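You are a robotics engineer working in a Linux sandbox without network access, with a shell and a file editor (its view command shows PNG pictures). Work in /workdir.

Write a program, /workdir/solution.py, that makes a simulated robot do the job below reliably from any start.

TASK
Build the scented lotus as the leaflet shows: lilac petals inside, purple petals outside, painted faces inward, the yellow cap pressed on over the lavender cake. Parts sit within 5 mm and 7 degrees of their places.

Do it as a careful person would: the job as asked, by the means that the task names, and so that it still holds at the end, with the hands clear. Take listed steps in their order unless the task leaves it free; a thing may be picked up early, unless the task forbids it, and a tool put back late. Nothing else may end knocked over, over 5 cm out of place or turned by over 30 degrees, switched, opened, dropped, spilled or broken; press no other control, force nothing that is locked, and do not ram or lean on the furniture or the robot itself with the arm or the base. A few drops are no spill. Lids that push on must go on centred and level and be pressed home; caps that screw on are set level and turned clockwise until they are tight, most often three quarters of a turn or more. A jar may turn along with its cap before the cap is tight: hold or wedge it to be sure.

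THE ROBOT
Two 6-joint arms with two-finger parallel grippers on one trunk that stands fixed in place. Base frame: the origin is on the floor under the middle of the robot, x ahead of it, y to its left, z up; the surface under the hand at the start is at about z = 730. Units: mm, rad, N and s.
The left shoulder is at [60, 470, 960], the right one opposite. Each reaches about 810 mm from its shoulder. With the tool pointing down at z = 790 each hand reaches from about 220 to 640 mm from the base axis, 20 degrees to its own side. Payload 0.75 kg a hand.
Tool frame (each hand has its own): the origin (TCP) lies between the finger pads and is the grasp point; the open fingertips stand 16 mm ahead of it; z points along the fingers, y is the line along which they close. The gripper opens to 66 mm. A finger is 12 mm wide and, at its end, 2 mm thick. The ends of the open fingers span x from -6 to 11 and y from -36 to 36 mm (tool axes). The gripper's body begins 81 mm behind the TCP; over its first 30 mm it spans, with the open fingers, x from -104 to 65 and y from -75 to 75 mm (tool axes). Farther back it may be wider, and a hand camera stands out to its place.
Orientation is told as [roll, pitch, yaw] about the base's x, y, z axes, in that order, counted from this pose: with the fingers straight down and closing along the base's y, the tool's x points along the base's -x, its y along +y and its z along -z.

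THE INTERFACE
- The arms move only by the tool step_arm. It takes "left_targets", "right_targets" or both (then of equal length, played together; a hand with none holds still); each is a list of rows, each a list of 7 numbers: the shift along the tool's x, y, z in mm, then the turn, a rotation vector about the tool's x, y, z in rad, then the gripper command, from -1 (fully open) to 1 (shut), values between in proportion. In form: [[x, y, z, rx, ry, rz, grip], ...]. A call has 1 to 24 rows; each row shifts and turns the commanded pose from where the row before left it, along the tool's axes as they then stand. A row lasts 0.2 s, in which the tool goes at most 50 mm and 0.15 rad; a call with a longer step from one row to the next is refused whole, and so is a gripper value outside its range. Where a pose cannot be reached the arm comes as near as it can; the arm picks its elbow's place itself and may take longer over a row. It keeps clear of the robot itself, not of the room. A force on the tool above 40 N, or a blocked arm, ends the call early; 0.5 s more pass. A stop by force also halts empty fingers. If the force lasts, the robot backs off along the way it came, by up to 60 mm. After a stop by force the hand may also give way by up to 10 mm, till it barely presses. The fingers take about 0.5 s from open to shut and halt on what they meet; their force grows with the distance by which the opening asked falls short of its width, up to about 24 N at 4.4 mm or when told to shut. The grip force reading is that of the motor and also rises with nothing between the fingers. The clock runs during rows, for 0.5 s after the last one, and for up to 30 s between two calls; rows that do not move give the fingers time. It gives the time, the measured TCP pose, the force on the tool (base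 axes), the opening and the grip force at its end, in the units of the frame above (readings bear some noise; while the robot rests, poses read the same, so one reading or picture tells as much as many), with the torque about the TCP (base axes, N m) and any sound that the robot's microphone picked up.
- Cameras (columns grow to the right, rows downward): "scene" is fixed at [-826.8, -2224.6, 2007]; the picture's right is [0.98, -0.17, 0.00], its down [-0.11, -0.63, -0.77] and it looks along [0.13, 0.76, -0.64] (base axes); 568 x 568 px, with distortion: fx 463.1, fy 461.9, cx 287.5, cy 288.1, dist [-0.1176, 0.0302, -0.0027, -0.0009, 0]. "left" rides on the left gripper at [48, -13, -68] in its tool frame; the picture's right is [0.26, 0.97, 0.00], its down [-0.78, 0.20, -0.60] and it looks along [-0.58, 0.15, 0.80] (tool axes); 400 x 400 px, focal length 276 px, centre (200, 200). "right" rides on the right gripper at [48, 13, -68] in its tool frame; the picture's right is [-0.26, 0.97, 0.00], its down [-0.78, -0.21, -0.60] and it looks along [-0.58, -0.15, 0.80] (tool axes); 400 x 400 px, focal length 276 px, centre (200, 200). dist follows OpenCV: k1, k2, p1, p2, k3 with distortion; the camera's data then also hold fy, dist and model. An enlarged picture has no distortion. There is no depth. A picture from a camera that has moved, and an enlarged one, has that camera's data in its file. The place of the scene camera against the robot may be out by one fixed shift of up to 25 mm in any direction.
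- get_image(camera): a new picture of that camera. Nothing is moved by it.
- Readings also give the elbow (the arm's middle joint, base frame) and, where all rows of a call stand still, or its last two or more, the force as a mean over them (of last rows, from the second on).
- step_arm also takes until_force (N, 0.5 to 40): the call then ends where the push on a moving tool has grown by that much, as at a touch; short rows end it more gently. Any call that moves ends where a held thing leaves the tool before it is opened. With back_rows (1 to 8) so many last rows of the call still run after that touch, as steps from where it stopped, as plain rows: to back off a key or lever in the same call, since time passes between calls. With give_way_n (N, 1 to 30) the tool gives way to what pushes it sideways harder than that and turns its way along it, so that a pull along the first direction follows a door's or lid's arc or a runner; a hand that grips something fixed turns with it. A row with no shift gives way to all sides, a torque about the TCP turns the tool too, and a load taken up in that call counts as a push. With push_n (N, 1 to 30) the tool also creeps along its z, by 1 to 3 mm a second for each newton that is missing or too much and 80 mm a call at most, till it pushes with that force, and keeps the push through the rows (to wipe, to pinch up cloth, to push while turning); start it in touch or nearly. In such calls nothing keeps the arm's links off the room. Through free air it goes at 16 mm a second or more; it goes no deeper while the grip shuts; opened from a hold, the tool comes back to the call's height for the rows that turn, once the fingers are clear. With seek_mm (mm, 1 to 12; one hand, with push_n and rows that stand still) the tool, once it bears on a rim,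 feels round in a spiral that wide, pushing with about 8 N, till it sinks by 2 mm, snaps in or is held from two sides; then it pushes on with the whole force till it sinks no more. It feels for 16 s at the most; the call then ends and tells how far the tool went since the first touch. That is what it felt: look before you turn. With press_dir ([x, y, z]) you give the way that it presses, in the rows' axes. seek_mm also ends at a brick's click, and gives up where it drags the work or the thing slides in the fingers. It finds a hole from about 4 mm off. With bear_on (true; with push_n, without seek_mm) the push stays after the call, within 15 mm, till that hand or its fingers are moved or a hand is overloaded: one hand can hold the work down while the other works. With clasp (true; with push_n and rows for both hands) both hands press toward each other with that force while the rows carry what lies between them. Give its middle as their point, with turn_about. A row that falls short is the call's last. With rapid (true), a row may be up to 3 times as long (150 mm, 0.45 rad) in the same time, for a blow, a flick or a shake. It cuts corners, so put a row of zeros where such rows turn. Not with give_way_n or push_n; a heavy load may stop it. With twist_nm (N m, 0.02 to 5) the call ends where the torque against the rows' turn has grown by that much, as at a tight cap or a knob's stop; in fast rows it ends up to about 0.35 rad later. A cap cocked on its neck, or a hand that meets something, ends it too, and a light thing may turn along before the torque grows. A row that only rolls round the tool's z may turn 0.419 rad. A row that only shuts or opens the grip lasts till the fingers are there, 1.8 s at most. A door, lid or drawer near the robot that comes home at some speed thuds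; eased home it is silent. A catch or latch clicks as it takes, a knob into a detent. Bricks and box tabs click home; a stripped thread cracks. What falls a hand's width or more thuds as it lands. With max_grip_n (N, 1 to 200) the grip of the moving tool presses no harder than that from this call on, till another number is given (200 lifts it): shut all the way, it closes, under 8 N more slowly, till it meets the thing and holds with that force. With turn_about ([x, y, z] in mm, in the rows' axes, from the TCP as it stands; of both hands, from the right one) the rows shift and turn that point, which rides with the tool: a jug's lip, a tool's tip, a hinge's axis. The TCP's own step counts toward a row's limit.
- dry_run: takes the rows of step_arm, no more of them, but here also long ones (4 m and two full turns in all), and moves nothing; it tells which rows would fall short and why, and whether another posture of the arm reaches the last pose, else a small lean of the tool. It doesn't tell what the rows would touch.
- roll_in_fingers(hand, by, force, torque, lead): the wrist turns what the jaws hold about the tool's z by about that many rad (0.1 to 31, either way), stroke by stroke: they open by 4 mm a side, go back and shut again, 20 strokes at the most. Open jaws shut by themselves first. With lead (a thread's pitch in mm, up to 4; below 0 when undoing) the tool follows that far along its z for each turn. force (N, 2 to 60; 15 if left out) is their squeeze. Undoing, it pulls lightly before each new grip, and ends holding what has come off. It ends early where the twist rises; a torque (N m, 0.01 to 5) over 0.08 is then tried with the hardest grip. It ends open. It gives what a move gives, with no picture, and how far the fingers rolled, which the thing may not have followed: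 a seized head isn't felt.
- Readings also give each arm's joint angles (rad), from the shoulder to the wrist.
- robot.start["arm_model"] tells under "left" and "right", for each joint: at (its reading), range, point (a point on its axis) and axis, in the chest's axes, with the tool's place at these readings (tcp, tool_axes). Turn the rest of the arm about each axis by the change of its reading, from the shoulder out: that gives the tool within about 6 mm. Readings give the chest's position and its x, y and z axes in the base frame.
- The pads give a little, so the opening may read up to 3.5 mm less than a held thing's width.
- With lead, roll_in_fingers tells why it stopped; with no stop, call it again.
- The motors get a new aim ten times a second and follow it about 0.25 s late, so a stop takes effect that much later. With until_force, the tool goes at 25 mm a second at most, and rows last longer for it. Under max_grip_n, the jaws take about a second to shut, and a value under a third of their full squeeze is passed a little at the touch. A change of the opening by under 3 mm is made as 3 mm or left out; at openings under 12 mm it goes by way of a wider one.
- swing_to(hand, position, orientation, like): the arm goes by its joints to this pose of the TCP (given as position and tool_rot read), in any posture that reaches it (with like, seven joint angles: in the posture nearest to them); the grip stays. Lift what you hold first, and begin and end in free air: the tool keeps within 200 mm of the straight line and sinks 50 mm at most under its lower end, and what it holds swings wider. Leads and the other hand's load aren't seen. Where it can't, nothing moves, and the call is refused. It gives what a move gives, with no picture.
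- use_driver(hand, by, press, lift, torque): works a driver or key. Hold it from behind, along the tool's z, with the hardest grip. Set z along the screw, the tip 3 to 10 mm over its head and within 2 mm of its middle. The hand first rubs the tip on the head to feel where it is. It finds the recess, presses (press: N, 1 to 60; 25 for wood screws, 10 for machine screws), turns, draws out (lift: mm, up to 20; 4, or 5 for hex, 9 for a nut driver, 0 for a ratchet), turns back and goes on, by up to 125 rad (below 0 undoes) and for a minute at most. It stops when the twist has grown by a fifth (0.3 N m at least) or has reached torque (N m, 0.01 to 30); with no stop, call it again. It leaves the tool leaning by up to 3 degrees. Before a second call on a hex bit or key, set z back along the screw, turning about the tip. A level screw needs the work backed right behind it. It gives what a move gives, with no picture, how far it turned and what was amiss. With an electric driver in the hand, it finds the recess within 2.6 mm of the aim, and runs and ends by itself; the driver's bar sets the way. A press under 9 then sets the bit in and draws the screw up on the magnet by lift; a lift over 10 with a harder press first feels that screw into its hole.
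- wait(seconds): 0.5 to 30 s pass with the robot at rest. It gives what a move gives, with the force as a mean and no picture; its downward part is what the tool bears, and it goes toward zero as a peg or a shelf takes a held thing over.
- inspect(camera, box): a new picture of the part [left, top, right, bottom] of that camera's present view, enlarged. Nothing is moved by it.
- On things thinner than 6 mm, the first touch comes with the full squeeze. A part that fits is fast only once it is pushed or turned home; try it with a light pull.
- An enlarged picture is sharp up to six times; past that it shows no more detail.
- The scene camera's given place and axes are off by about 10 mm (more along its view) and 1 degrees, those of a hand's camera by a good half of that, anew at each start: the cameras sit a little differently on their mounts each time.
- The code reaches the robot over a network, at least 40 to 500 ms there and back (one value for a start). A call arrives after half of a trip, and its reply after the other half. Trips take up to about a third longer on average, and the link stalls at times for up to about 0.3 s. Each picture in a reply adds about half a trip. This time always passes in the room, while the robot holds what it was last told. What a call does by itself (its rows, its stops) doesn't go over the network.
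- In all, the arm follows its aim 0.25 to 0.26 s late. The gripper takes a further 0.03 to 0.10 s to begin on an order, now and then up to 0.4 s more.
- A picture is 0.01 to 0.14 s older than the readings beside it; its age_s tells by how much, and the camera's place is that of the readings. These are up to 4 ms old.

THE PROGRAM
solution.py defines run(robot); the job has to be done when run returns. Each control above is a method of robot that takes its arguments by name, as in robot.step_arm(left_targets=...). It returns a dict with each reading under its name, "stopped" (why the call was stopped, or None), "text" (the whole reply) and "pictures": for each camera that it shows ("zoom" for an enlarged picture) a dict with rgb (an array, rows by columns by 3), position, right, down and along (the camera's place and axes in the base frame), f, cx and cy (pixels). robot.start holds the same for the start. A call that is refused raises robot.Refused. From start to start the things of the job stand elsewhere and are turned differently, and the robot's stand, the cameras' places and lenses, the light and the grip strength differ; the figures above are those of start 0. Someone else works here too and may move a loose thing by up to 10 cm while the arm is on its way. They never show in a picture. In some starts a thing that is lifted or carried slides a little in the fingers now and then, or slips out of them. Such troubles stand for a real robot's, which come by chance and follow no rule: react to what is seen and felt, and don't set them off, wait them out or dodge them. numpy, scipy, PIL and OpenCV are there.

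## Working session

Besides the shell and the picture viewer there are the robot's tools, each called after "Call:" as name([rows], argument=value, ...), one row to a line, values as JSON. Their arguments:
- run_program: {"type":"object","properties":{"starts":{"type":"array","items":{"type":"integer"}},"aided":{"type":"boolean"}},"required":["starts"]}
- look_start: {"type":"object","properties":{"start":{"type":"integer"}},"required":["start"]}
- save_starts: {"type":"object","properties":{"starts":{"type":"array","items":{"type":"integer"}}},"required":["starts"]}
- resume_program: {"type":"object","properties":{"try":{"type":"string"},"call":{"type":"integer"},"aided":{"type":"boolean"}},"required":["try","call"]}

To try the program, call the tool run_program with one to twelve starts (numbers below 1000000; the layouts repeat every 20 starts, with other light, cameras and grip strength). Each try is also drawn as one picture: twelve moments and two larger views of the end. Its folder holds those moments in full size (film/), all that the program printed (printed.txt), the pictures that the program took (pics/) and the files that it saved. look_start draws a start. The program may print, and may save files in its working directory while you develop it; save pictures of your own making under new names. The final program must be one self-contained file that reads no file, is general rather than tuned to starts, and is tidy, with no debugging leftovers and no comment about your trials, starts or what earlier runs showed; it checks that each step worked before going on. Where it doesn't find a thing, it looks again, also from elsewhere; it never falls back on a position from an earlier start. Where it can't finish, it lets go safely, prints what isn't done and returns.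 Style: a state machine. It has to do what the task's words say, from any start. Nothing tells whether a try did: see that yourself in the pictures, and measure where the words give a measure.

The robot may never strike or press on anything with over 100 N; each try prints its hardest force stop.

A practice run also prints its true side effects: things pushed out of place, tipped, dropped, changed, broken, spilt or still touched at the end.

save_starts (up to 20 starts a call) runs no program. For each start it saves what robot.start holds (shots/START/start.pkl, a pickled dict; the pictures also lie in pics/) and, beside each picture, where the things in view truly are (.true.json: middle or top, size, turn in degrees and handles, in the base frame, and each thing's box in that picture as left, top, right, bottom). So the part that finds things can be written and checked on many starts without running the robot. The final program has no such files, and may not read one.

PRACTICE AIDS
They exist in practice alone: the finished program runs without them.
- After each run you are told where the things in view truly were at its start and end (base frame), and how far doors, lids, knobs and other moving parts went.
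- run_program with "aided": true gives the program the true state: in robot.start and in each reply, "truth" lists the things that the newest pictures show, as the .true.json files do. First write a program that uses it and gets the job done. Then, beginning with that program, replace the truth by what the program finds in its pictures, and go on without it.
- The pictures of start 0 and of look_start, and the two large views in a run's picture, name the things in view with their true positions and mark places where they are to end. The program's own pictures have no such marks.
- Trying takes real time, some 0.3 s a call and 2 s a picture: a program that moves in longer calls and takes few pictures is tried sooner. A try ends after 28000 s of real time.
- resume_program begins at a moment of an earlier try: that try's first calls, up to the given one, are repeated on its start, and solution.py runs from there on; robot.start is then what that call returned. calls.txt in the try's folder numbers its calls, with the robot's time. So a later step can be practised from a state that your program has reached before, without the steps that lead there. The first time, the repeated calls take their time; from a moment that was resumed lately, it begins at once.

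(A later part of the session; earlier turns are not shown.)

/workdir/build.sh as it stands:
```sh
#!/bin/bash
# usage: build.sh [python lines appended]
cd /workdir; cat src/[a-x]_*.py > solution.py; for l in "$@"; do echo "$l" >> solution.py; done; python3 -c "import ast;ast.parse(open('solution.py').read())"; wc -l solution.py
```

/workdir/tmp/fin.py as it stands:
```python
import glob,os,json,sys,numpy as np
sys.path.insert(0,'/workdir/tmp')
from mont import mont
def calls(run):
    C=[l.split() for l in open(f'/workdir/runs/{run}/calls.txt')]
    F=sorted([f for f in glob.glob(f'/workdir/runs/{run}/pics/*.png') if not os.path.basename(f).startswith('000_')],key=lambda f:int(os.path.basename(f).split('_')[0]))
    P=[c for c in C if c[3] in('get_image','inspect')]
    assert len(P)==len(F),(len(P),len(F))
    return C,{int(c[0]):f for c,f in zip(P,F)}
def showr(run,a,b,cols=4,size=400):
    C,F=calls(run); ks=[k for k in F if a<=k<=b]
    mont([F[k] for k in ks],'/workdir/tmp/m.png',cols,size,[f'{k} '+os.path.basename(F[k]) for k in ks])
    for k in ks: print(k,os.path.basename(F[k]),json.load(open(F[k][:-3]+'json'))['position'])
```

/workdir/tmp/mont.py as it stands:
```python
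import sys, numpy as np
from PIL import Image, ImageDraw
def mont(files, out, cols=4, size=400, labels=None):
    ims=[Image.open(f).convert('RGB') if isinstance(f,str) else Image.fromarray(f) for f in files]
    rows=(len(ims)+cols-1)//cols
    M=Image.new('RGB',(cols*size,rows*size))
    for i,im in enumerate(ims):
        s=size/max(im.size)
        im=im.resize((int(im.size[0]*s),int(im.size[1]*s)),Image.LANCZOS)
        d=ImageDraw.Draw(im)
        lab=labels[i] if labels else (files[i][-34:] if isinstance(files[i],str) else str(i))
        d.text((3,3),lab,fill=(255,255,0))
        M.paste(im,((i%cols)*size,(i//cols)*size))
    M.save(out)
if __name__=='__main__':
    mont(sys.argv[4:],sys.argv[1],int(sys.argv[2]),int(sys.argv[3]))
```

View /workdir/tmp/m.png

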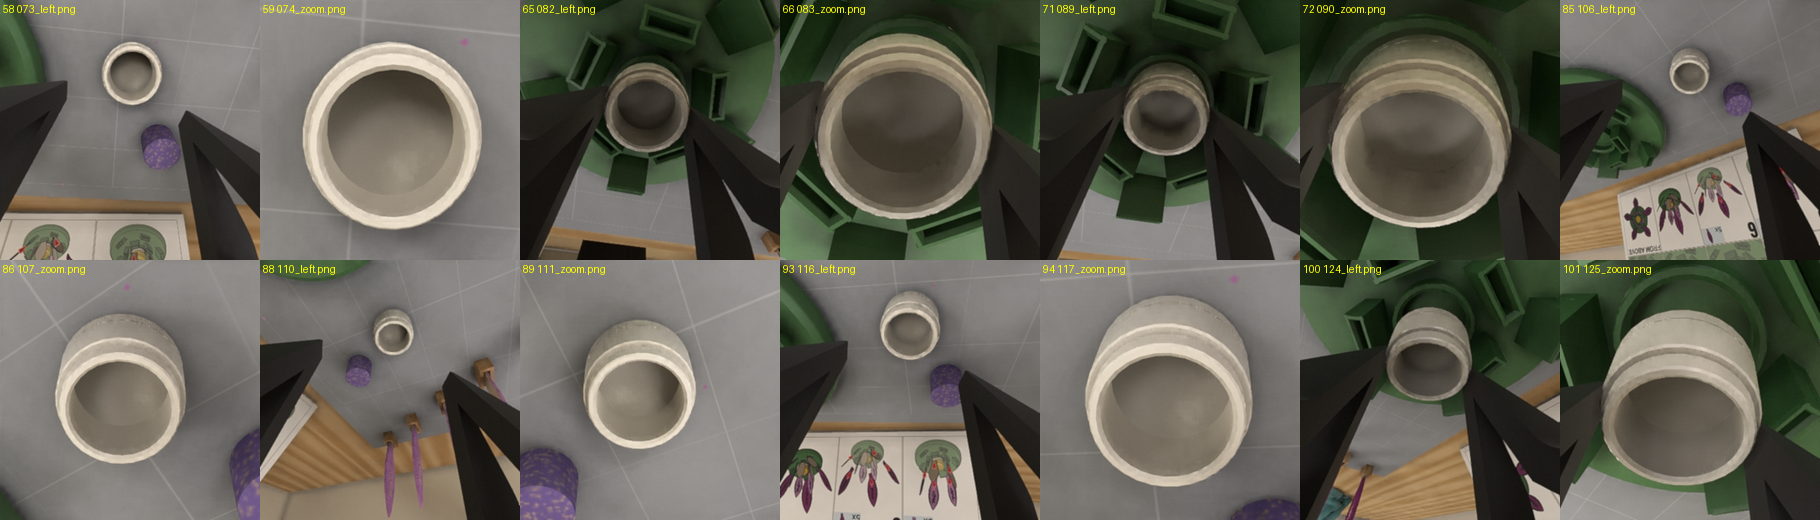

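```bash
cd /workdir && ./build.sh && cp -r src tmp/src_069 && python3 tmp/final.py && cp tmp/final_solution.py solution.py && cp solution.py tmp/final_069.py && diff tmp/final_059.py solution.py
```

```text
2650 solution.py
unused arg edges eye
undefined set()
2552 lines; over 140: 0 over 120: 64
933a934,944
>     def untwist(self):
>         """Rolls the hand with the twist of a gripped thing that cannot turn, till that twist is gone."""
>         def twist():
>             return self.cell.reading[self.hand + "_torque"] @ self.pose[:3, 2]
> 
>         way = np.sign(twist())
>         for least in (0.18, 0.06, 0.06):
>             if way * twist() < least:
>                 return
>             self.follow([self.q + np.r_[np.zeros(5), SIDE[self.hand] * way * angle] for angle in (0.02, 0.04)])
> 
1860,1861c1871,1873
<         self.watched = self.reviewed = False
<         self.blind_looks = 0
---
>         self.reviewed = False
>         self.lookout = NONE     # the direction from which the other hand's camera watches the held part
>         self.blind_looks = []   # the lookouts that have failed to show it
1921c1933
<             return self.carry if self.blind_looks < 4 else self.lay_aside
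---
>             return self.carry if len(self.blind_looks) < 4 else self.lay_aside
2242a2255,2256
>         if grasp.by_faces:
>             arm.untwist()
2245c2259
<         self.held[1, 3] = self.blind_looks = 0
---
>         self.held[1, 3], self.blind_looks = 0, []
2249a2264,2267
>         if ((arm.pose - self.origin[1]) @ self.held)[:3, 3] @ way_out < 20:
>             arm.slide(self.origin[1], 5, PAD)
>             arm.set_opening(grasp.opening)
>             raise Setback(f"the {part.model.name} sticks")
2277c2295
<         self.watched, self.aside = False, np.zeros(2)
---
>         self.lookout, self.aside = NONE, np.zeros(2)
2294c2312,2313
<         self.watched = self.arm.face(blade.mean(0), sides[:45]) is not None
---
>         way = self.arm.face(blade.mean(0), sorted(sides[:45], key=lambda side: not apart([side], self.blind_looks, 20)))
>         self.lookout = NONE if way is None else way
2309c2328
<         if self.watched:
---
>         if self.lookout.any():
2317c2336
<             self.blind_looks += 1
---
>             self.blind_looks.append(self.lookout)
```

Call:
run_program(starts=[340,341,342,343,344,345,346,347,348,349], aided=false)

```text
start 340: the program ran to its end; ended at 1316 s after 634 calls; force stops 0; side effects: none; picture: runs/069_start340/film.png
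truly, at the start (base frame, mm): scent cup middle [455.0, 189.0, 752.0], turned 164.0 degrees; lavender cake middle [514.0, 219.0, 754.0], turned 73.0 degrees; lilac petal middle [308.0, 255.0, 810.0], turned -90.0 degrees; lilac petal middle [368.0, 292.0, 810.0], turned -90.0 degrees; lilac petal middle [428.0, 329.0, 810.0], turned -90.0 degrees; lilac petal middle [488.0, 366.0, 810.0], turned -90.0 degrees; lilac petal middle [548.0, 403.0, 810.0], turned -90.0 degrees; purple petal middle [301.0, -195.0, 825.0], turned -90.0 degrees; purple petal middle [361.0, -232.0, 825.0], turned -90.0 degrees; purple petal middle [421.0, -269.0, 825.0], turned -90.0 degrees; purple petal middle [481.0, -306.0, 825.0], turned -90.0 degrees; purple petal middle [541.0, -343.0, 825.0], turned -90.0 degrees; flower heart cap middle [329.0, -321.0, 754.0], turned -47.0 degrees; lotus base middle [465.0, 30.0, 764.0], turned -90.0 degrees; grey craft board middle [430.0, 30.0, 744.0], turned -90.0 degrees
truly, at the end (base frame, mm): scent cup middle [462.0, 24.0, 776.0], turned -176.0 degrees; lilac petal middle [417.0, 55.0, 833.0], turned 54.0 degrees; lilac petal middle [418.0, -9.0, 833.0], turned 126.0 degrees; lilac petal middle [479.0, -29.0, 833.0], turned -162.0 degrees; lilac petal middle [517.0, 24.0, 833.0], turned -90.0 degrees; lilac petal middle [478.0, 76.0, 833.0], turned -18.0 degrees; purple petal middle [348.0, 23.0, 835.0], turned 90.0 degrees; purple petal middle [426.0, 131.0, 835.0], turned 18.0 degrees; purple petal middle [553.0, 91.0, 835.0], turned -54.0 degrees; purple petal middle [554.0, -43.0, 835.0], turned -126.0 degrees; purple petal middle [428.0, -85.0, 835.0], turned 162.0 degrees; flower heart cap middle [462.0, 24.0, 798.0], turned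 -107.0 degrees
The lotus is built.

start 341: the program ran to its end; ended at 1295 s after 646 calls; force stops 0; side effects: none; picture: runs/069_start341/film.png
truly, at the start (base frame, mm): scent cup middle [314.0, 340.0, 752.0], turned -128.0 degrees; lavender cake middle [349.0, 220.0, 754.0], turned -21.0 degrees; lilac petal middle [308.0, 255.0, 810.0], turned -90.0 degrees; lilac petal middle [368.0, 292.0, 810.0], turned -90.0 degrees; lilac petal middle [428.0, 329.0, 810.0], turned -90.0 degrees; lilac petal middle [488.0, 366.0, 810.0], turned -90.0 degrees; lilac petal middle [548.0, 403.0, 810.0], turned -90.0 degrees; purple petal middle [301.0, -195.0, 825.0], turned -90.0 degrees; purple petal middle [361.0, -232.0, 825.0], turned -90.0 degrees; purple petal middle [421.0, -269.0, 825.0], turned -90.0 degrees; purple petal middle [481.0, -306.0, 825.0], turned -90.0 degrees; purple petal middle [541.0, -343.0, 825.0], turned -90.0 degrees; flower heart cap middle [465.0, -132.0, 754.0], turned -61.0 degrees; grey craft board middle [430.0, 30.0, 744.0], turned -90.0 degrees; lotus base middle [465.0, 30.0, 764.0], turned -90.0 degrees
truly, at the end (base frame, mm): scent cup middle [462.0, 25.0, 776.0], turned -43.0 degrees; lilac petal middle [417.0, 56.0, 833.0], turned 54.0 degrees; lilac petal middle [418.0, -8.0, 833.0], turned 126.0 degrees; lilac petal middle [479.0, -28.0, 833.0], turned -162.0 degrees; lilac petal middle [517.0, 25.0, 833.0], turned -90.0 degrees; lilac petal middle [479.0, 77.0, 833.0], turned -18.0 degrees; purple petal middle [348.0, 24.0, 835.0], turned 90.0 degrees; purple petal middle [426.0, 132.0, 835.0], turned 18.0 degrees; purple petal middle [554.0, 91.0, 835.0], turned -54.0 degrees; purple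 petal middle [554.0, -42.0, 835.0], turned -126.0 degrees; purple petal middle [427.0, -84.0, 835.0], turned 162.0 degrees; flower heart cap middle [462.0, 25.0, 798.0], turned -88.0 degrees
The lotus is built.

start 342: the program ran to its end; ended at 416 s after 210 calls; force stops 0; side effects: none; picture: runs/069_start342/film.png
truly, at the start (base frame, mm): scent cup middle [506.0, 282.0, 752.0], turned 91.0 degrees; lavender cake middle [584.0, 333.0, 754.0], turned -136.0 degrees; lilac petal middle [358.0, 305.0, 810.0], turned -90.0 degrees; lilac petal middle [418.0, 342.0, 810.0], turned -90.0 degrees; lilac petal middle [478.0, 379.0, 810.0], turned -90.0 degrees; lilac petal middle [537.0, 416.0, 810.0], turned -90.0 degrees; lilac petal middle [598.0, 453.0, 810.0], turned -90.0 degrees; purple petal middle [351.0, -145.0, 825.0], turned -90.0 degrees; purple petal middle [411.0, -182.0, 825.0], turned -90.0 degrees; purple petal middle [471.0, -219.0, 825.0], turned -90.0 degrees; purple petal middle [531.0, -256.0, 825.0], turned -90.0 degrees; purple petal middle [591.0, -293.0, 825.0], turned -90.0 degrees; flower heart cap middle [472.0, -75.0, 754.0], turned 153.0 degrees; grey craft board middle [480.0, 80.0, 744.0], turned -90.0 degrees; lotus base middle [515.0, 80.0, 764.0], turned -90.0 degrees
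truly, at the end (base frame, mm): lavender cake middle [584.0, 333.0, 754.0], turned -136.0 degrees; lilac petal middle [358.0, 305.0, 810.0], turned -90.0 degrees; lilac petal middle [418.0, 342.0, 810.0], turned -90.0 degrees; lilac petal middle [478.0, 379.0, 810.0], turned -90.0 degrees; lilac petal middle [538.0, 416.0, 810.0], turned -90.0 degrees; lilac petal middle [598.0, 453.0, 810.0], turned -90.0 degrees; purple petal middle [350.0, -145.0, 825.0], turned -90.0 degrees; purple petal middle [410.0, -182.0, 825.0], turned -90.0 degrees; purple petal middle [470.0, -219.0, 825.0], turned -90.0 degrees; purple petal middle [530.0, -256.0, 825.0], turned -90.0 degrees; purple petal middle [590.0, -293.0, 825.0], turned -90.0 degrees
Setback: the left arm was stopped: stopped in row 22 (left hand): the held thing left the tool; the commanded pose is n
Setback: no arm can get at the scent cup
Setback: no arm can get at the scent cup
Setback: no arm can get at the scent cup
Setback: no arm can get at the scent cup
Not done: a scent cup is not built in; a lavender cake is not built in; a yellow cap is not built in; a lilac petal is not built in; a lilac petal is not built in; a lilac petal is not built in; a lilac petal is not built in; a lilac petal is not built in; a purple petal is not built in; a purple petal is not built in; a purple petal is not built in; a purple petal is not built in; a purple petal is not built in

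start 343: the program ran to its end; ended at 1478 s after 644 calls; force stops 0; side effects: none; picture: runs/069_start343/film.png
truly, at the start (base frame, mm): scent cup middle [288.0, 85.0, 752.0], turned 139.0 degrees; lavender cake middle [363.0, 182.0, 754.0], turned 166.0 degrees; lilac petal middle [368.0, 292.0, 810.0], turned -90.0 degrees; lilac petal middle [428.0, 329.0, 810.0], turned -90.0 degrees; lilac petal middle [488.0, 366.0, 810.0], turned -90.0 degrees; lilac petal middle [548.0, 403.0, 810.0], turned -90.0 degrees; purple petal middle [301.0, -195.0, 825.0], turned -90.0 degrees; purple petal middle [361.0, -232.0, 825.0], turned -90.0 degrees; purple petal middle [421.0, -269.0, 825.0], turned -90.0 degrees; purple petal middle [481.0, -306.0, 825.0], turned -90.0 degrees; purple petal middle [541.0, -343.0, 825.0], turned -90.0 degrees; flower heart cap middle [575.0, -206.0, 754.0], turned -27.0 degrees; lotus base middle [465.0, 30.0, 764.0], turned -90.0 degrees; grey craft board middle [430.0, 30.0, 744.0], turned -90.0 degrees
truly, at the end (base frame, mm): scent cup middle [462.0, 24.0, 776.0], turned 161.0 degrees; lilac petal middle [416.0, 55.0, 833.0], turned 54.0 degrees; lilac petal middle [417.0, -9.0, 833.0], turned 126.0 degrees; lilac petal middle [479.0, -28.0, 833.0], turned -162.0 degrees; lilac petal middle [516.0, 24.0, 833.0], turned -90.0 degrees; lilac petal middle [478.0, 76.0, 833.0], turned -18.0 degrees; purple petal middle [348.0, 23.0, 835.0], turned 90.0 degrees; purple petal middle [425.0, 131.0, 835.0], turned 18.0 degrees; purple petal middle [552.0, 91.0, 835.0], turned -54.0 degrees; purple petal middle [554.0, -42.0, 835.0], turned -126.0 degrees; purple petal middle [427.0, -85.0, 835.0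], turned 162.0 degrees; flower heart cap middle [462.0, 24.0, 798.0], turned 17.0 degrees
The lotus is built.

start 344: the program ran to its end; ended at 1391 s after 675 calls; force stops 0; side effects: none; picture: runs/069_start344/film.png
truly, at the start (base frame, mm): scent cup middle [394.0, 392.0, 752.0], turned -175.0 degrees; lavender cake middle [509.0, 197.0, 754.0], turned 170.0 degrees; lilac petal middle [428.0, 329.0, 810.0], turned -90.0 degrees; lilac petal middle [488.0, 366.0, 810.0], turned -90.0 degrees; lilac petal middle [548.0, 403.0, 810.0], turned -90.0 degrees; purple petal middle [301.0, -195.0, 825.0], turned -90.0 degrees; purple petal middle [361.0, -232.0, 825.0], turned -90.0 degrees; purple petal middle [421.0, -269.0, 825.0], turned -90.0 degrees; purple petal middle [481.0, -306.0, 825.0], turned -90.0 degrees; purple petal middle [541.0, -343.0, 825.0], turned -90.0 degrees; flower heart cap middle [460.0, -181.0, 754.0], turned -175.0 degrees; lotus base middle [465.0, 30.0, 764.0], turned -90.0 degrees; grey craft board middle [430.0, 30.0, 744.0], turned -90.0 degrees
truly, at the end (base frame, mm): scent cup middle [462.0, 24.0, 776.0], turned -141.0 degrees; lilac petal middle [417.0, 55.0, 833.0], turned 54.0 degrees; lilac petal middle [417.0, -8.0, 833.0], turned 126.0 degrees; lilac petal middle [478.0, -29.0, 833.0], turned -162.0 degrees; lilac petal middle [516.0, 23.0, 833.0], turned -90.0 degrees; lilac petal middle [478.0, 76.0, 833.0], turned -18.0 degrees; purple petal middle [348.0, 23.0, 835.0], turned 90.0 degrees; purple petal middle [426.0, 132.0, 835.0], turned 18.0 degrees; purple petal middle [553.0, 90.0, 835.0], turned -54.0 degrees; purple petal middle [553.0, -43.0, 835.0], turned -126.0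 degrees; purple petal middle [426.0, -85.0, 835.0], turned 162.0 degrees; flower heart cap middle [462.0, 24.0, 798.0], turned 8.0 degrees
The lotus is built.

start 345: the program ran to its end; ended at 1401 s after 686 calls; force stops 0; side effects: none; picture: runs/069_start345/film.png
truly, at the start (base frame, mm): scent cup middle [596.0, 365.0, 752.0], turned 36.0 degrees; lavender cake middle [446.0, 266.0, 754.0], turned 36.0 degrees; lilac petal middle [308.0, 305.0, 810.0], turned -90.0 degrees; lilac petal middle [368.0, 342.0, 810.0], turned -90.0 degrees; lilac petal middle [428.0, 379.0, 810.0], turned -90.0 degrees; lilac petal middle [487.0, 416.0, 810.0], turned -90.0 degrees; lilac petal middle [548.0, 453.0, 810.0], turned -90.0 degrees; purple petal middle [301.0, -145.0, 825.0], turned -90.0 degrees; purple petal middle [361.0, -182.0, 825.0], turned -90.0 degrees; purple petal middle [421.0, -219.0, 825.0], turned -90.0 degrees; purple petal middle [481.0, -256.0, 825.0], turned -90.0 degrees; purple petal middle [541.0, -293.0, 825.0], turned -90.0 degrees; flower heart cap middle [382.0, -109.0, 754.0], turned 110.0 degrees; lotus base middle [465.0, 80.0, 764.0], turned -90.0 degrees; grey craft board middle [430.0, 80.0, 744.0], turned -90.0 degrees; scented lotus leaflet middle [756.0, 15.0, 863.0], turned -88.0 degrees
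truly, at the end (base frame, mm): scent cup middle [466.0, 71.0, 776.0], turned -60.0 degrees; lilac petal middle [421.0, 104.0, 833.0], turned 54.0 degrees; lilac petal middle [422.0, 39.0, 833.0], turned 126.0 degrees; lilac petal middle [483.0, 20.0, 833.0], turned -162.0 degrees; lilac petal middle [520.0, 72.0, 833.0], turned -90.0 degrees; lilac petal middle [482.0, 124.0, 833.0], turned -18.0 degrees; purple petal middle [352.0, 71.0, 835.0], turned 90.0 degrees; purple petal middle [430.0, 180.0, 835.0], turned 18.0 degrees; purple petal middle [558.0, 139.0, 835.0], turned -54.0 degrees; purple petal middle [558.0, 6.0, 835.0], turned -126.0 degrees; purple petal middle [431.0, -36.0, 835.0], turned 162.0 degrees; flower heart cap middle [466.0, 71.0, 798.0], turned -18.0 degrees
The lotus is built.

start 346: the program ran to its end; ended at 1353 s after 712 calls; force stops 0; side effects: none; picture: runs/069_start346/film.png
truly, at the start (base frame, mm): scent cup middle [518.0, 260.0, 752.0], turned -35.0 degrees; lavender cake middle [654.0, 215.0, 754.0], turned -48.0 degrees; lilac petal middle [408.0, 255.0, 810.0], turned -90.0 degrees; lilac petal middle [468.0, 292.0, 810.0], turned -90.0 degrees; lilac petal middle [528.0, 329.0, 810.0], turned -90.0 degrees; lilac petal middle [588.0, 366.0, 810.0], turned -90.0 degrees; lilac petal middle [648.0, 403.0, 810.0], turned -90.0 degrees; purple petal middle [401.0, -195.0, 825.0], turned -90.0 degrees; purple petal middle [461.0, -232.0, 825.0], turned -90.0 degrees; purple petal middle [521.0, -269.0, 825.0], turned -90.0 degrees; purple petal middle [581.0, -306.0, 825.0], turned -90.0 degrees; purple petal middle [641.0, -343.0, 825.0], turned -90.0 degrees; grey craft board middle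 [530.0, 30.0, 744.0], turned -90.0 degrees; lotus base middle [565.0, 30.0, 764.0], turned -90.0 degrees
truly, at the end (base frame, mm): scent cup middle [565.0, 26.0, 776.0], turned 159.0 degrees; lilac petal middle [520.0, 57.0, 833.0], turned 55.0 degrees; lilac petal middle [521.0, -7.0, 833.0], turned 127.0 degrees; lilac petal middle [582.0, -27.0, 833.0], turned -161.0 degrees; lilac petal middle [620.0, 26.0, 833.0], turned -89.0 degrees; lilac petal middle [581.0, 78.0, 833.0], turned -17.0 degrees; purple petal middle [452.0, 23.0, 835.0], turned 91.0 degrees; purple petal middle [528.0, 133.0, 835.0], turned 19.0 degrees; purple petal middle [656.0, 93.0, 835.0], turned -53.0 degrees; purple petal middle [658.0, -40.0, 835.0], turned -125.0 degrees; purple petal middle [532.0, -84.0, 835.0], turned 163.0 degrees; flower heart cap middle [565.0, 26.0, 798.0], turned 20.0 degrees
Setback: the scent cup is not where it was
The lotus is built.

start 347: the program ran to its end; ended at 1610 s after 770 calls; force stops 0; side effects: none; picture: runs/069_start347/film.png
truly, at the start (base frame, mm): scent cup middle [329.0, 434.0, 752.0], turned 54.0 degrees; lavender cake middle [593.0, 223.0, 754.0], turned 37.0 degrees; lilac petal middle [308.0, 305.0, 810.0], turned -90.0 degrees; lilac petal middle [368.0, 342.0, 810.0], turned -90.0 degrees; lilac petal middle [428.0, 379.0, 810.0], turned -90.0 degrees; lilac petal middle [487.0, 416.0, 810.0], turned -90.0 degrees; lilac petal middle [548.0, 453.0, 810.0], turned -90.0 degrees; purple petal middle [301.0, -145.0, 825.0], turned -90.0 degrees; purple petal middle [361.0, -182.0, 825.0], turned -90.0 degrees; purple petal middle [421.0, -219.0, 825.0], turned -90.0 degrees; purple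 petal middle [481.0, -256.0, 825.0], turned -90.0 degrees; purple petal middle [541.0, -293.0, 825.0], turned -90.0 degrees; flower heart cap middle [550.0, -208.0, 754.0], turned -3.0 degrees; lotus base middle [465.0, 80.0, 764.0], turned -90.0 degrees; grey craft board middle [430.0, 80.0, 744.0], turned -90.0 degrees; scented lotus leaflet middle [745.0, 56.0, 863.0], turned -89.0 degrees
truly, at the end (base frame, mm): scent cup middle [465.0, 76.0, 776.0], turned -48.0 degrees; lilac petal middle [420.0, 109.0, 833.0], turned 54.0 degrees; lilac petal middle [420.0, 44.0, 833.0], turned 126.0 degrees; lilac petal middle [481.0, 24.0, 833.0], turned -162.0 degrees; lilac petal middle [519.0, 75.0, 833.0], turned -90.0 degrees; lilac petal middle [482.0, 128.0, 833.0], turned -18.0 degrees; purple petal middle [351.0, 77.0, 835.0], turned 90.0 degrees; purple petal middle [430.0, 184.0, 835.0], turned 18.0 degrees; purple petal middle [557.0, 143.0, 835.0], turned -54.0 degrees; purple petal middle [556.0, 9.0, 835.0], turned -126.0 degrees; purple petal middle [429.0, -32.0, 835.0], turned 162.0 degrees; flower heart cap middle [465.0, 76.0, 798.0], turned 118.0 degrees
The lotus is built.

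start 348: the program ran to its end; ended at 1526 s after 652 calls; force stops 0; side effects: none; picture: runs/069_start348/film.png
truly, at the start (base frame, mm): scent cup middle [361.0, 367.0, 752.0], turned -36.0 degrees; lavender cake middle [593.0, 341.0, 754.0], turned -20.0 degrees; lilac petal middle [308.0, 255.0, 810.0], turned -90.0 degrees; lilac petal middle [368.0, 292.0, 810.0], turned -90.0 degrees; lilac petal middle [428.0, 329.0, 810.0], turned -90.0 degrees; lilac petal middle [488.0, 366.0, 810.0], turned -90.0 degrees; lilac petal middle [548.0, 403.0, 810.0], turned -90.0 degrees; purple petal middle [301.0, -195.0, 825.0], turned -90.0 degrees; purple petal middle [361.0, -232.0, 825.0], turned -90.0 degrees; purple petal middle [421.0, -269.0, 825.0], turned -90.0 degrees; purple petal middle [481.0, -306.0, 825.0], turned -90.0 degrees; purple petal middle [541.0, -343.0, 825.0], turned -90.0 degrees; flower heart cap middle [295.0, 4.0, 754.0], turned -91.0 degrees; lotus base middle [465.0, 30.0, 764.0], turned -90.0 degrees; grey craft board middle [430.0, 30.0, 744.0], turned -90.0 degrees; scented lotus leaflet middle [758.0, 83.0, 863.0], turned -88.0 degrees
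truly, at the end (base frame, mm): scent cup middle [466.0, 25.0, 776.0], turned 23.0 degrees; lilac petal middle [422.0, 57.0, 833.0], turned 54.0 degrees; lilac petal middle [423.0, -8.0, 833.0], turned 126.0 degrees; lilac petal middle [484.0, -27.0, 833.0], turned -162.0 degrees; lilac petal middle [522.0, 26.0, 833.0], turned -90.0 degrees; lilac petal middle [483.0, 77.0, 833.0], turned -18.0 degrees; purple petal middle [353.0, 24.0, 835.0], turned 90.0 degrees; purple petal middle [431.0, 133.0, 835.0], turned 18.0 degrees; purple petal middle [558.0, 93.0, 835.0], turned -54.0 degrees; purple petal middle [559.0, -42.0, 835.0], turned -126.0 degrees; purple petal middle [433.0, -83.0, 835.0], turned 162.0 degrees; flower heart cap middle [466.0, 25.0, 798.0], turned -69.0 degrees
The lotus is built.

start 349: the program ran to its end; ended at 1704 s after 686 calls; force stops 0; side effects: none; picture: runs/069_start349/film.png
truly, at the start (base frame, mm): scent cup middle [399.0, 386.0, 752.0], turned 84.0 degrees; lavender cake middle [495.0, 474.0, 745.0], turned -6.0 degrees; lilac petal middle [358.0, 255.0, 810.0], turned -90.0 degrees; lilac petal middle [418.0, 292.0, 810.0], turned -90.0 degrees; lilac petal middle [478.0, 329.0, 810.0], turned -90.0 degrees; lilac petal middle [538.0, 366.0, 810.0], turned -90.0 degrees; lilac petal middle [598.0, 403.0, 810.0], turned -90.0 degrees; purple petal middle [351.0, -195.0, 825.0], turned -90.0 degrees; purple petal middle [411.0, -232.0, 825.0], turned -90.0 degrees; purple petal middle [471.0, -269.0, 825.0], turned -90.0 degrees; purple petal middle [531.0, -306.0, 825.0], turned -90.0 degrees; purple petal middle [591.0, -343.0, 825.0], turned -90.0 degrees; flower heart cap middle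 [450.0, -136.0, 754.0], turned 36.0 degrees; grey craft board middle [480.0, 30.0, 744.0], turned -90.0 degrees; lotus base middle [515.0, 30.0, 764.0], turned -90.0 degrees
truly, at the end (base frame, mm): scent cup middle [517.0, 24.0, 776.0], turned 112.0 degrees; lilac petal middle [472.0, 55.0, 833.0], turned 54.0 degrees; lilac petal middle [473.0, -9.0, 833.0], turned 126.0 degrees; lilac petal middle [533.0, -29.0, 833.0], turned -162.0 degrees; lilac petal middle [572.0, 24.0, 833.0], turned -90.0 degrees; lilac petal middle [534.0, 75.0, 833.0], turned -18.0 degrees; purple petal middle [403.0, 23.0, 835.0], turned 90.0 degrees; purple petal middle [481.0, 131.0, 835.0], turned 18.0 degrees; purple petal middle [608.0, 91.0, 835.0], turned -54.0 degrees; purple petal middle [609.0, -44.0, 835.0], turned -126.0 degrees; purple petal middle [482.0, -85.0, 835.0], turned 162.0 degrees; flower heart cap middle [517.0, 24.0, 798.0], turned 164.0 degrees
The lotus is built.
```

```bash
cd /workdir && sed -n 54,130p runs/069_start342/calls.txt | awk '{printf "%s:%s ",$1,substr($4,1,4)}'; echo; python3 -c "
exec(open('tmp/fin.py').read()); showr('069_start342',57,100,5,320)"
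```

```text
54:insp 55:step 56:get_ 57:insp 58:swin 59:step 60:step 61:get_ 62:insp 63:step 64:step 65:step 66:step 67:swin 68:swin 69:step 70:swin 71:step 72:step 73:get_ 74:step 75:get_ 76:step 77:step 78:get_ 79:swin 80:step 81:get_ 82:insp 83:step 84:get_ 85:insp 86:swin 87:step 88:swin 89:step 90:get_ 91:swin 92:step 93:get_ 94:step 95:get_ 96:step 97:get_ 98:step 99:get_ 100:step 101:get_ 102:step 103:get_ 104:step 105:swin 106:step 107:get_ 108:step 109:get_ 110:step 111:get_ 112:step 113:get_ 114:step 115:get_ 116:step 117:get_ 118:swin 119:step 120:get_ 121:insp 122:step 123:step 124:get_ 125:insp 126:swin 127:step 128:swin 129:step 130:get_ 
57 073_zoom.png [496.2, 199.1, 928.6]
61 078_left.png [487.1, 279.4, 891.4]
62 080_zoom.png [487.1, 279.4, 891.4]
73 094_left.png [427.0, 209.4, 1123.6]
75 096_left.png [364.2, 31.2, 1086.4]
78 100_left.png [576.7, 316.5, 1075.8]
81 103_left.png [619.9, 232.4, 952.6]
82 104_zoom.png [619.9, 232.4, 952.6]
84 107_left.png [639.6, 111.2, 927.3]
85 108_zoom.png [639.6, 111.2, 927.3]
90 114_left.png [638.6, 246.4, 1119.9]
93 117_left.png [291.2, 227.6, 1142.9]
95 120_left.png [234.8, 274.0, 1060.7]
97 122_left.png [303.5, 528.1, 1161.8]
99 124_left.png [372.5, 606.5, 1097.2]
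```

View /workdir/tmp/m.png

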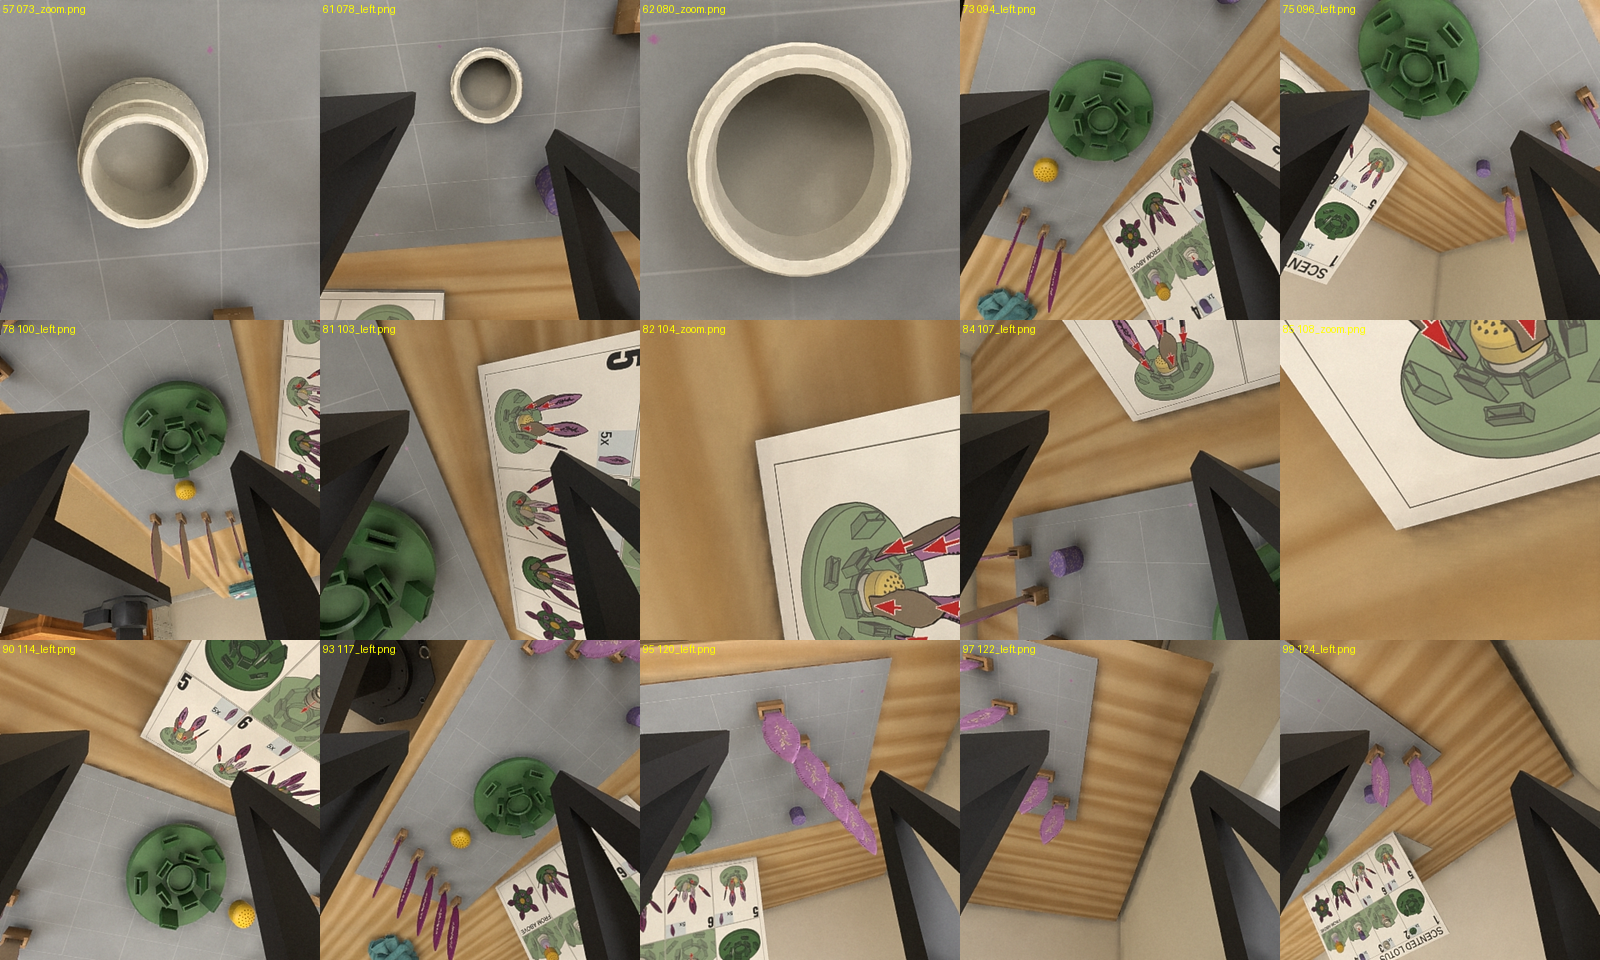

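```bash
cd /workdir && ls && ls runs 2>/dev/null | tail -5; cat tmp/fin.py; ls -d */069* 069* 2>/dev/null | head -20
```

```text
build.sh
dev
pics
runs
shots
solution.py
src
start0
tmp
069_start345
069_start346
069_start347
069_start348
069_start349
import glob,os,json,sys,numpy as np
sys.path.insert(0,'/workdir/tmp')
from mont import mont
def calls(run):
    C=[l.split() for l in open(f'/workdir/runs/{run}/calls.txt')]
    F=sorted([f for f in glob.glob(f'/workdir/runs/{run}/pics/*.png') if not os.path.basename(f).startswith('000_')],key=lambda f:int(os.path.basename(f).split('_')[0]))
    P=[c for c in C if c[3] in('get_image','inspect')]
    assert len(P)==len(F),(len(P),len(F))
    return C,{int(c[0]):f for c,f in zip(P,F)}
def showr(run,a,b,cols=4,size=400):
    C,F=calls(run); ks=[k for k in F if a<=k<=b]
    mont([F[k] for k in ks],'/workdir/tmp/m.png',cols,size,[f'{k} '+os.path.basename(F[k]) for k in ks])
    for k in ks: print(k,os.path.basename(F[k]),json.load(open(F[k][:-3]+'json'))['position'])
runs/069_start340
runs/069_start341
runs/069_start342
runs/069_start343
runs/069_start344
runs/069_start345
runs/069_start346
runs/069_start347
runs/069_start348
runs/069_start349
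```

```bash
cd /workdir && ls runs/069_start342 runs/069_start342/film; cat runs/069_start342/printed.txt; sed -n 55,125p runs/069_start342/calls.txt | cut -c1-160
```

```text
runs/069_start342:
calls.txt
film
film.png
pics
printed.txt
solution.py

runs/069_start342/film:
00_0s.png
01_27s.png
02_47s.png
03_73s.png
04_100s.png
05_129s.png
06_153s.png
07_197s.png
08_235s.png
09_296s.png
10_346s.png
11_416s.png
Setback: the left arm was stopped: stopped in row 22 (left hand): the held thing left the tool; the commanded pose is n
Setback: no arm can get at the scent cup
Setback: no arm can get at the scent cup
Setback: no arm can get at the scent cup
Setback: no arm can get at the scent cup
Not done: a scent cup is not built in; a lavender cake is not built in; a yellow cap is not built in; a lilac petal is not built in; a lilac petal is not built in; a lilac petal is not built in; a lilac petal is not built in; a lilac petal is not built in; a purple petal is not built in; a purple petal is not built in; a purple petal is not built in; a purple petal is not built in; a purple petal is not built in
55 111.7 s step_arm
56 111.8 s get_image
57 112.0 s inspect
58 122.1 s swing_to
59 123.7 s step_arm
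60 128.5 s step_arm
61 128.6 s get_image
62 128.7 s inspect
63 130.8 s step_arm
64 133.9 s step_arm
65 136.3 s step_arm
66 142.8 s step_arm
67 143.6 s swing_to
68 144.4 s swing_to
69 146.0 s step_arm
70 146.8 s swing_to
71 148.7 s step_arm
72 152.6 s step_arm
73 152.7 s get_image
74 157.9 s step_arm
75 158.0 s get_image
76 163.7 s step_arm
77 165.9 s step_arm
78 166.0 s get_image
79 167.0 s swing_to
80 170.4 s step_arm
81 170.5 s get_image
82 170.7 s inspect
83 176.0 s step_arm
84 176.1 s get_image
85 176.3 s inspect
86 179.9 s swing_to
87 182.7 s step_arm
88 183.5 s swing_to
89 187.3 s step_arm
90 187.4 s get_image
91 188.3 s swing_to
92 193.7 s step_arm
93 193.8 s get_image
94 197.4 s step_arm
95 197.5 s get_image
96 200.9 s step_arm
97 201.0 s get_image
98 205.0 s step_arm
99 205.1 s get_image
100 208.4 s step_arm
101 208.5 s get_image
102 212.5 s step_arm
103 212.6 s get_image
104 216.9 s step_arm
105 217.7 s swing_to
106 221.2 s step_arm
107 221.3 s get_image
108 224.3 s step_arm
109 224.4 s get_image
110 228.2 s step_arm
111 228.3 s get_image
112 231.4 s step_arm
113 231.6 s get_image
114 234.7 s step_arm
115 234.8 s get_image
116 239.0 s step_arm
117 239.1 s get_image
118 240.4 s swing_to
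119 243.6 s step_arm
120 243.7 s get_image
121 243.8 s inspect
122 249.6 s step_arm
123 251.6 s step_arm
124 251.7 s get_image
125 251.9 s inspect
```

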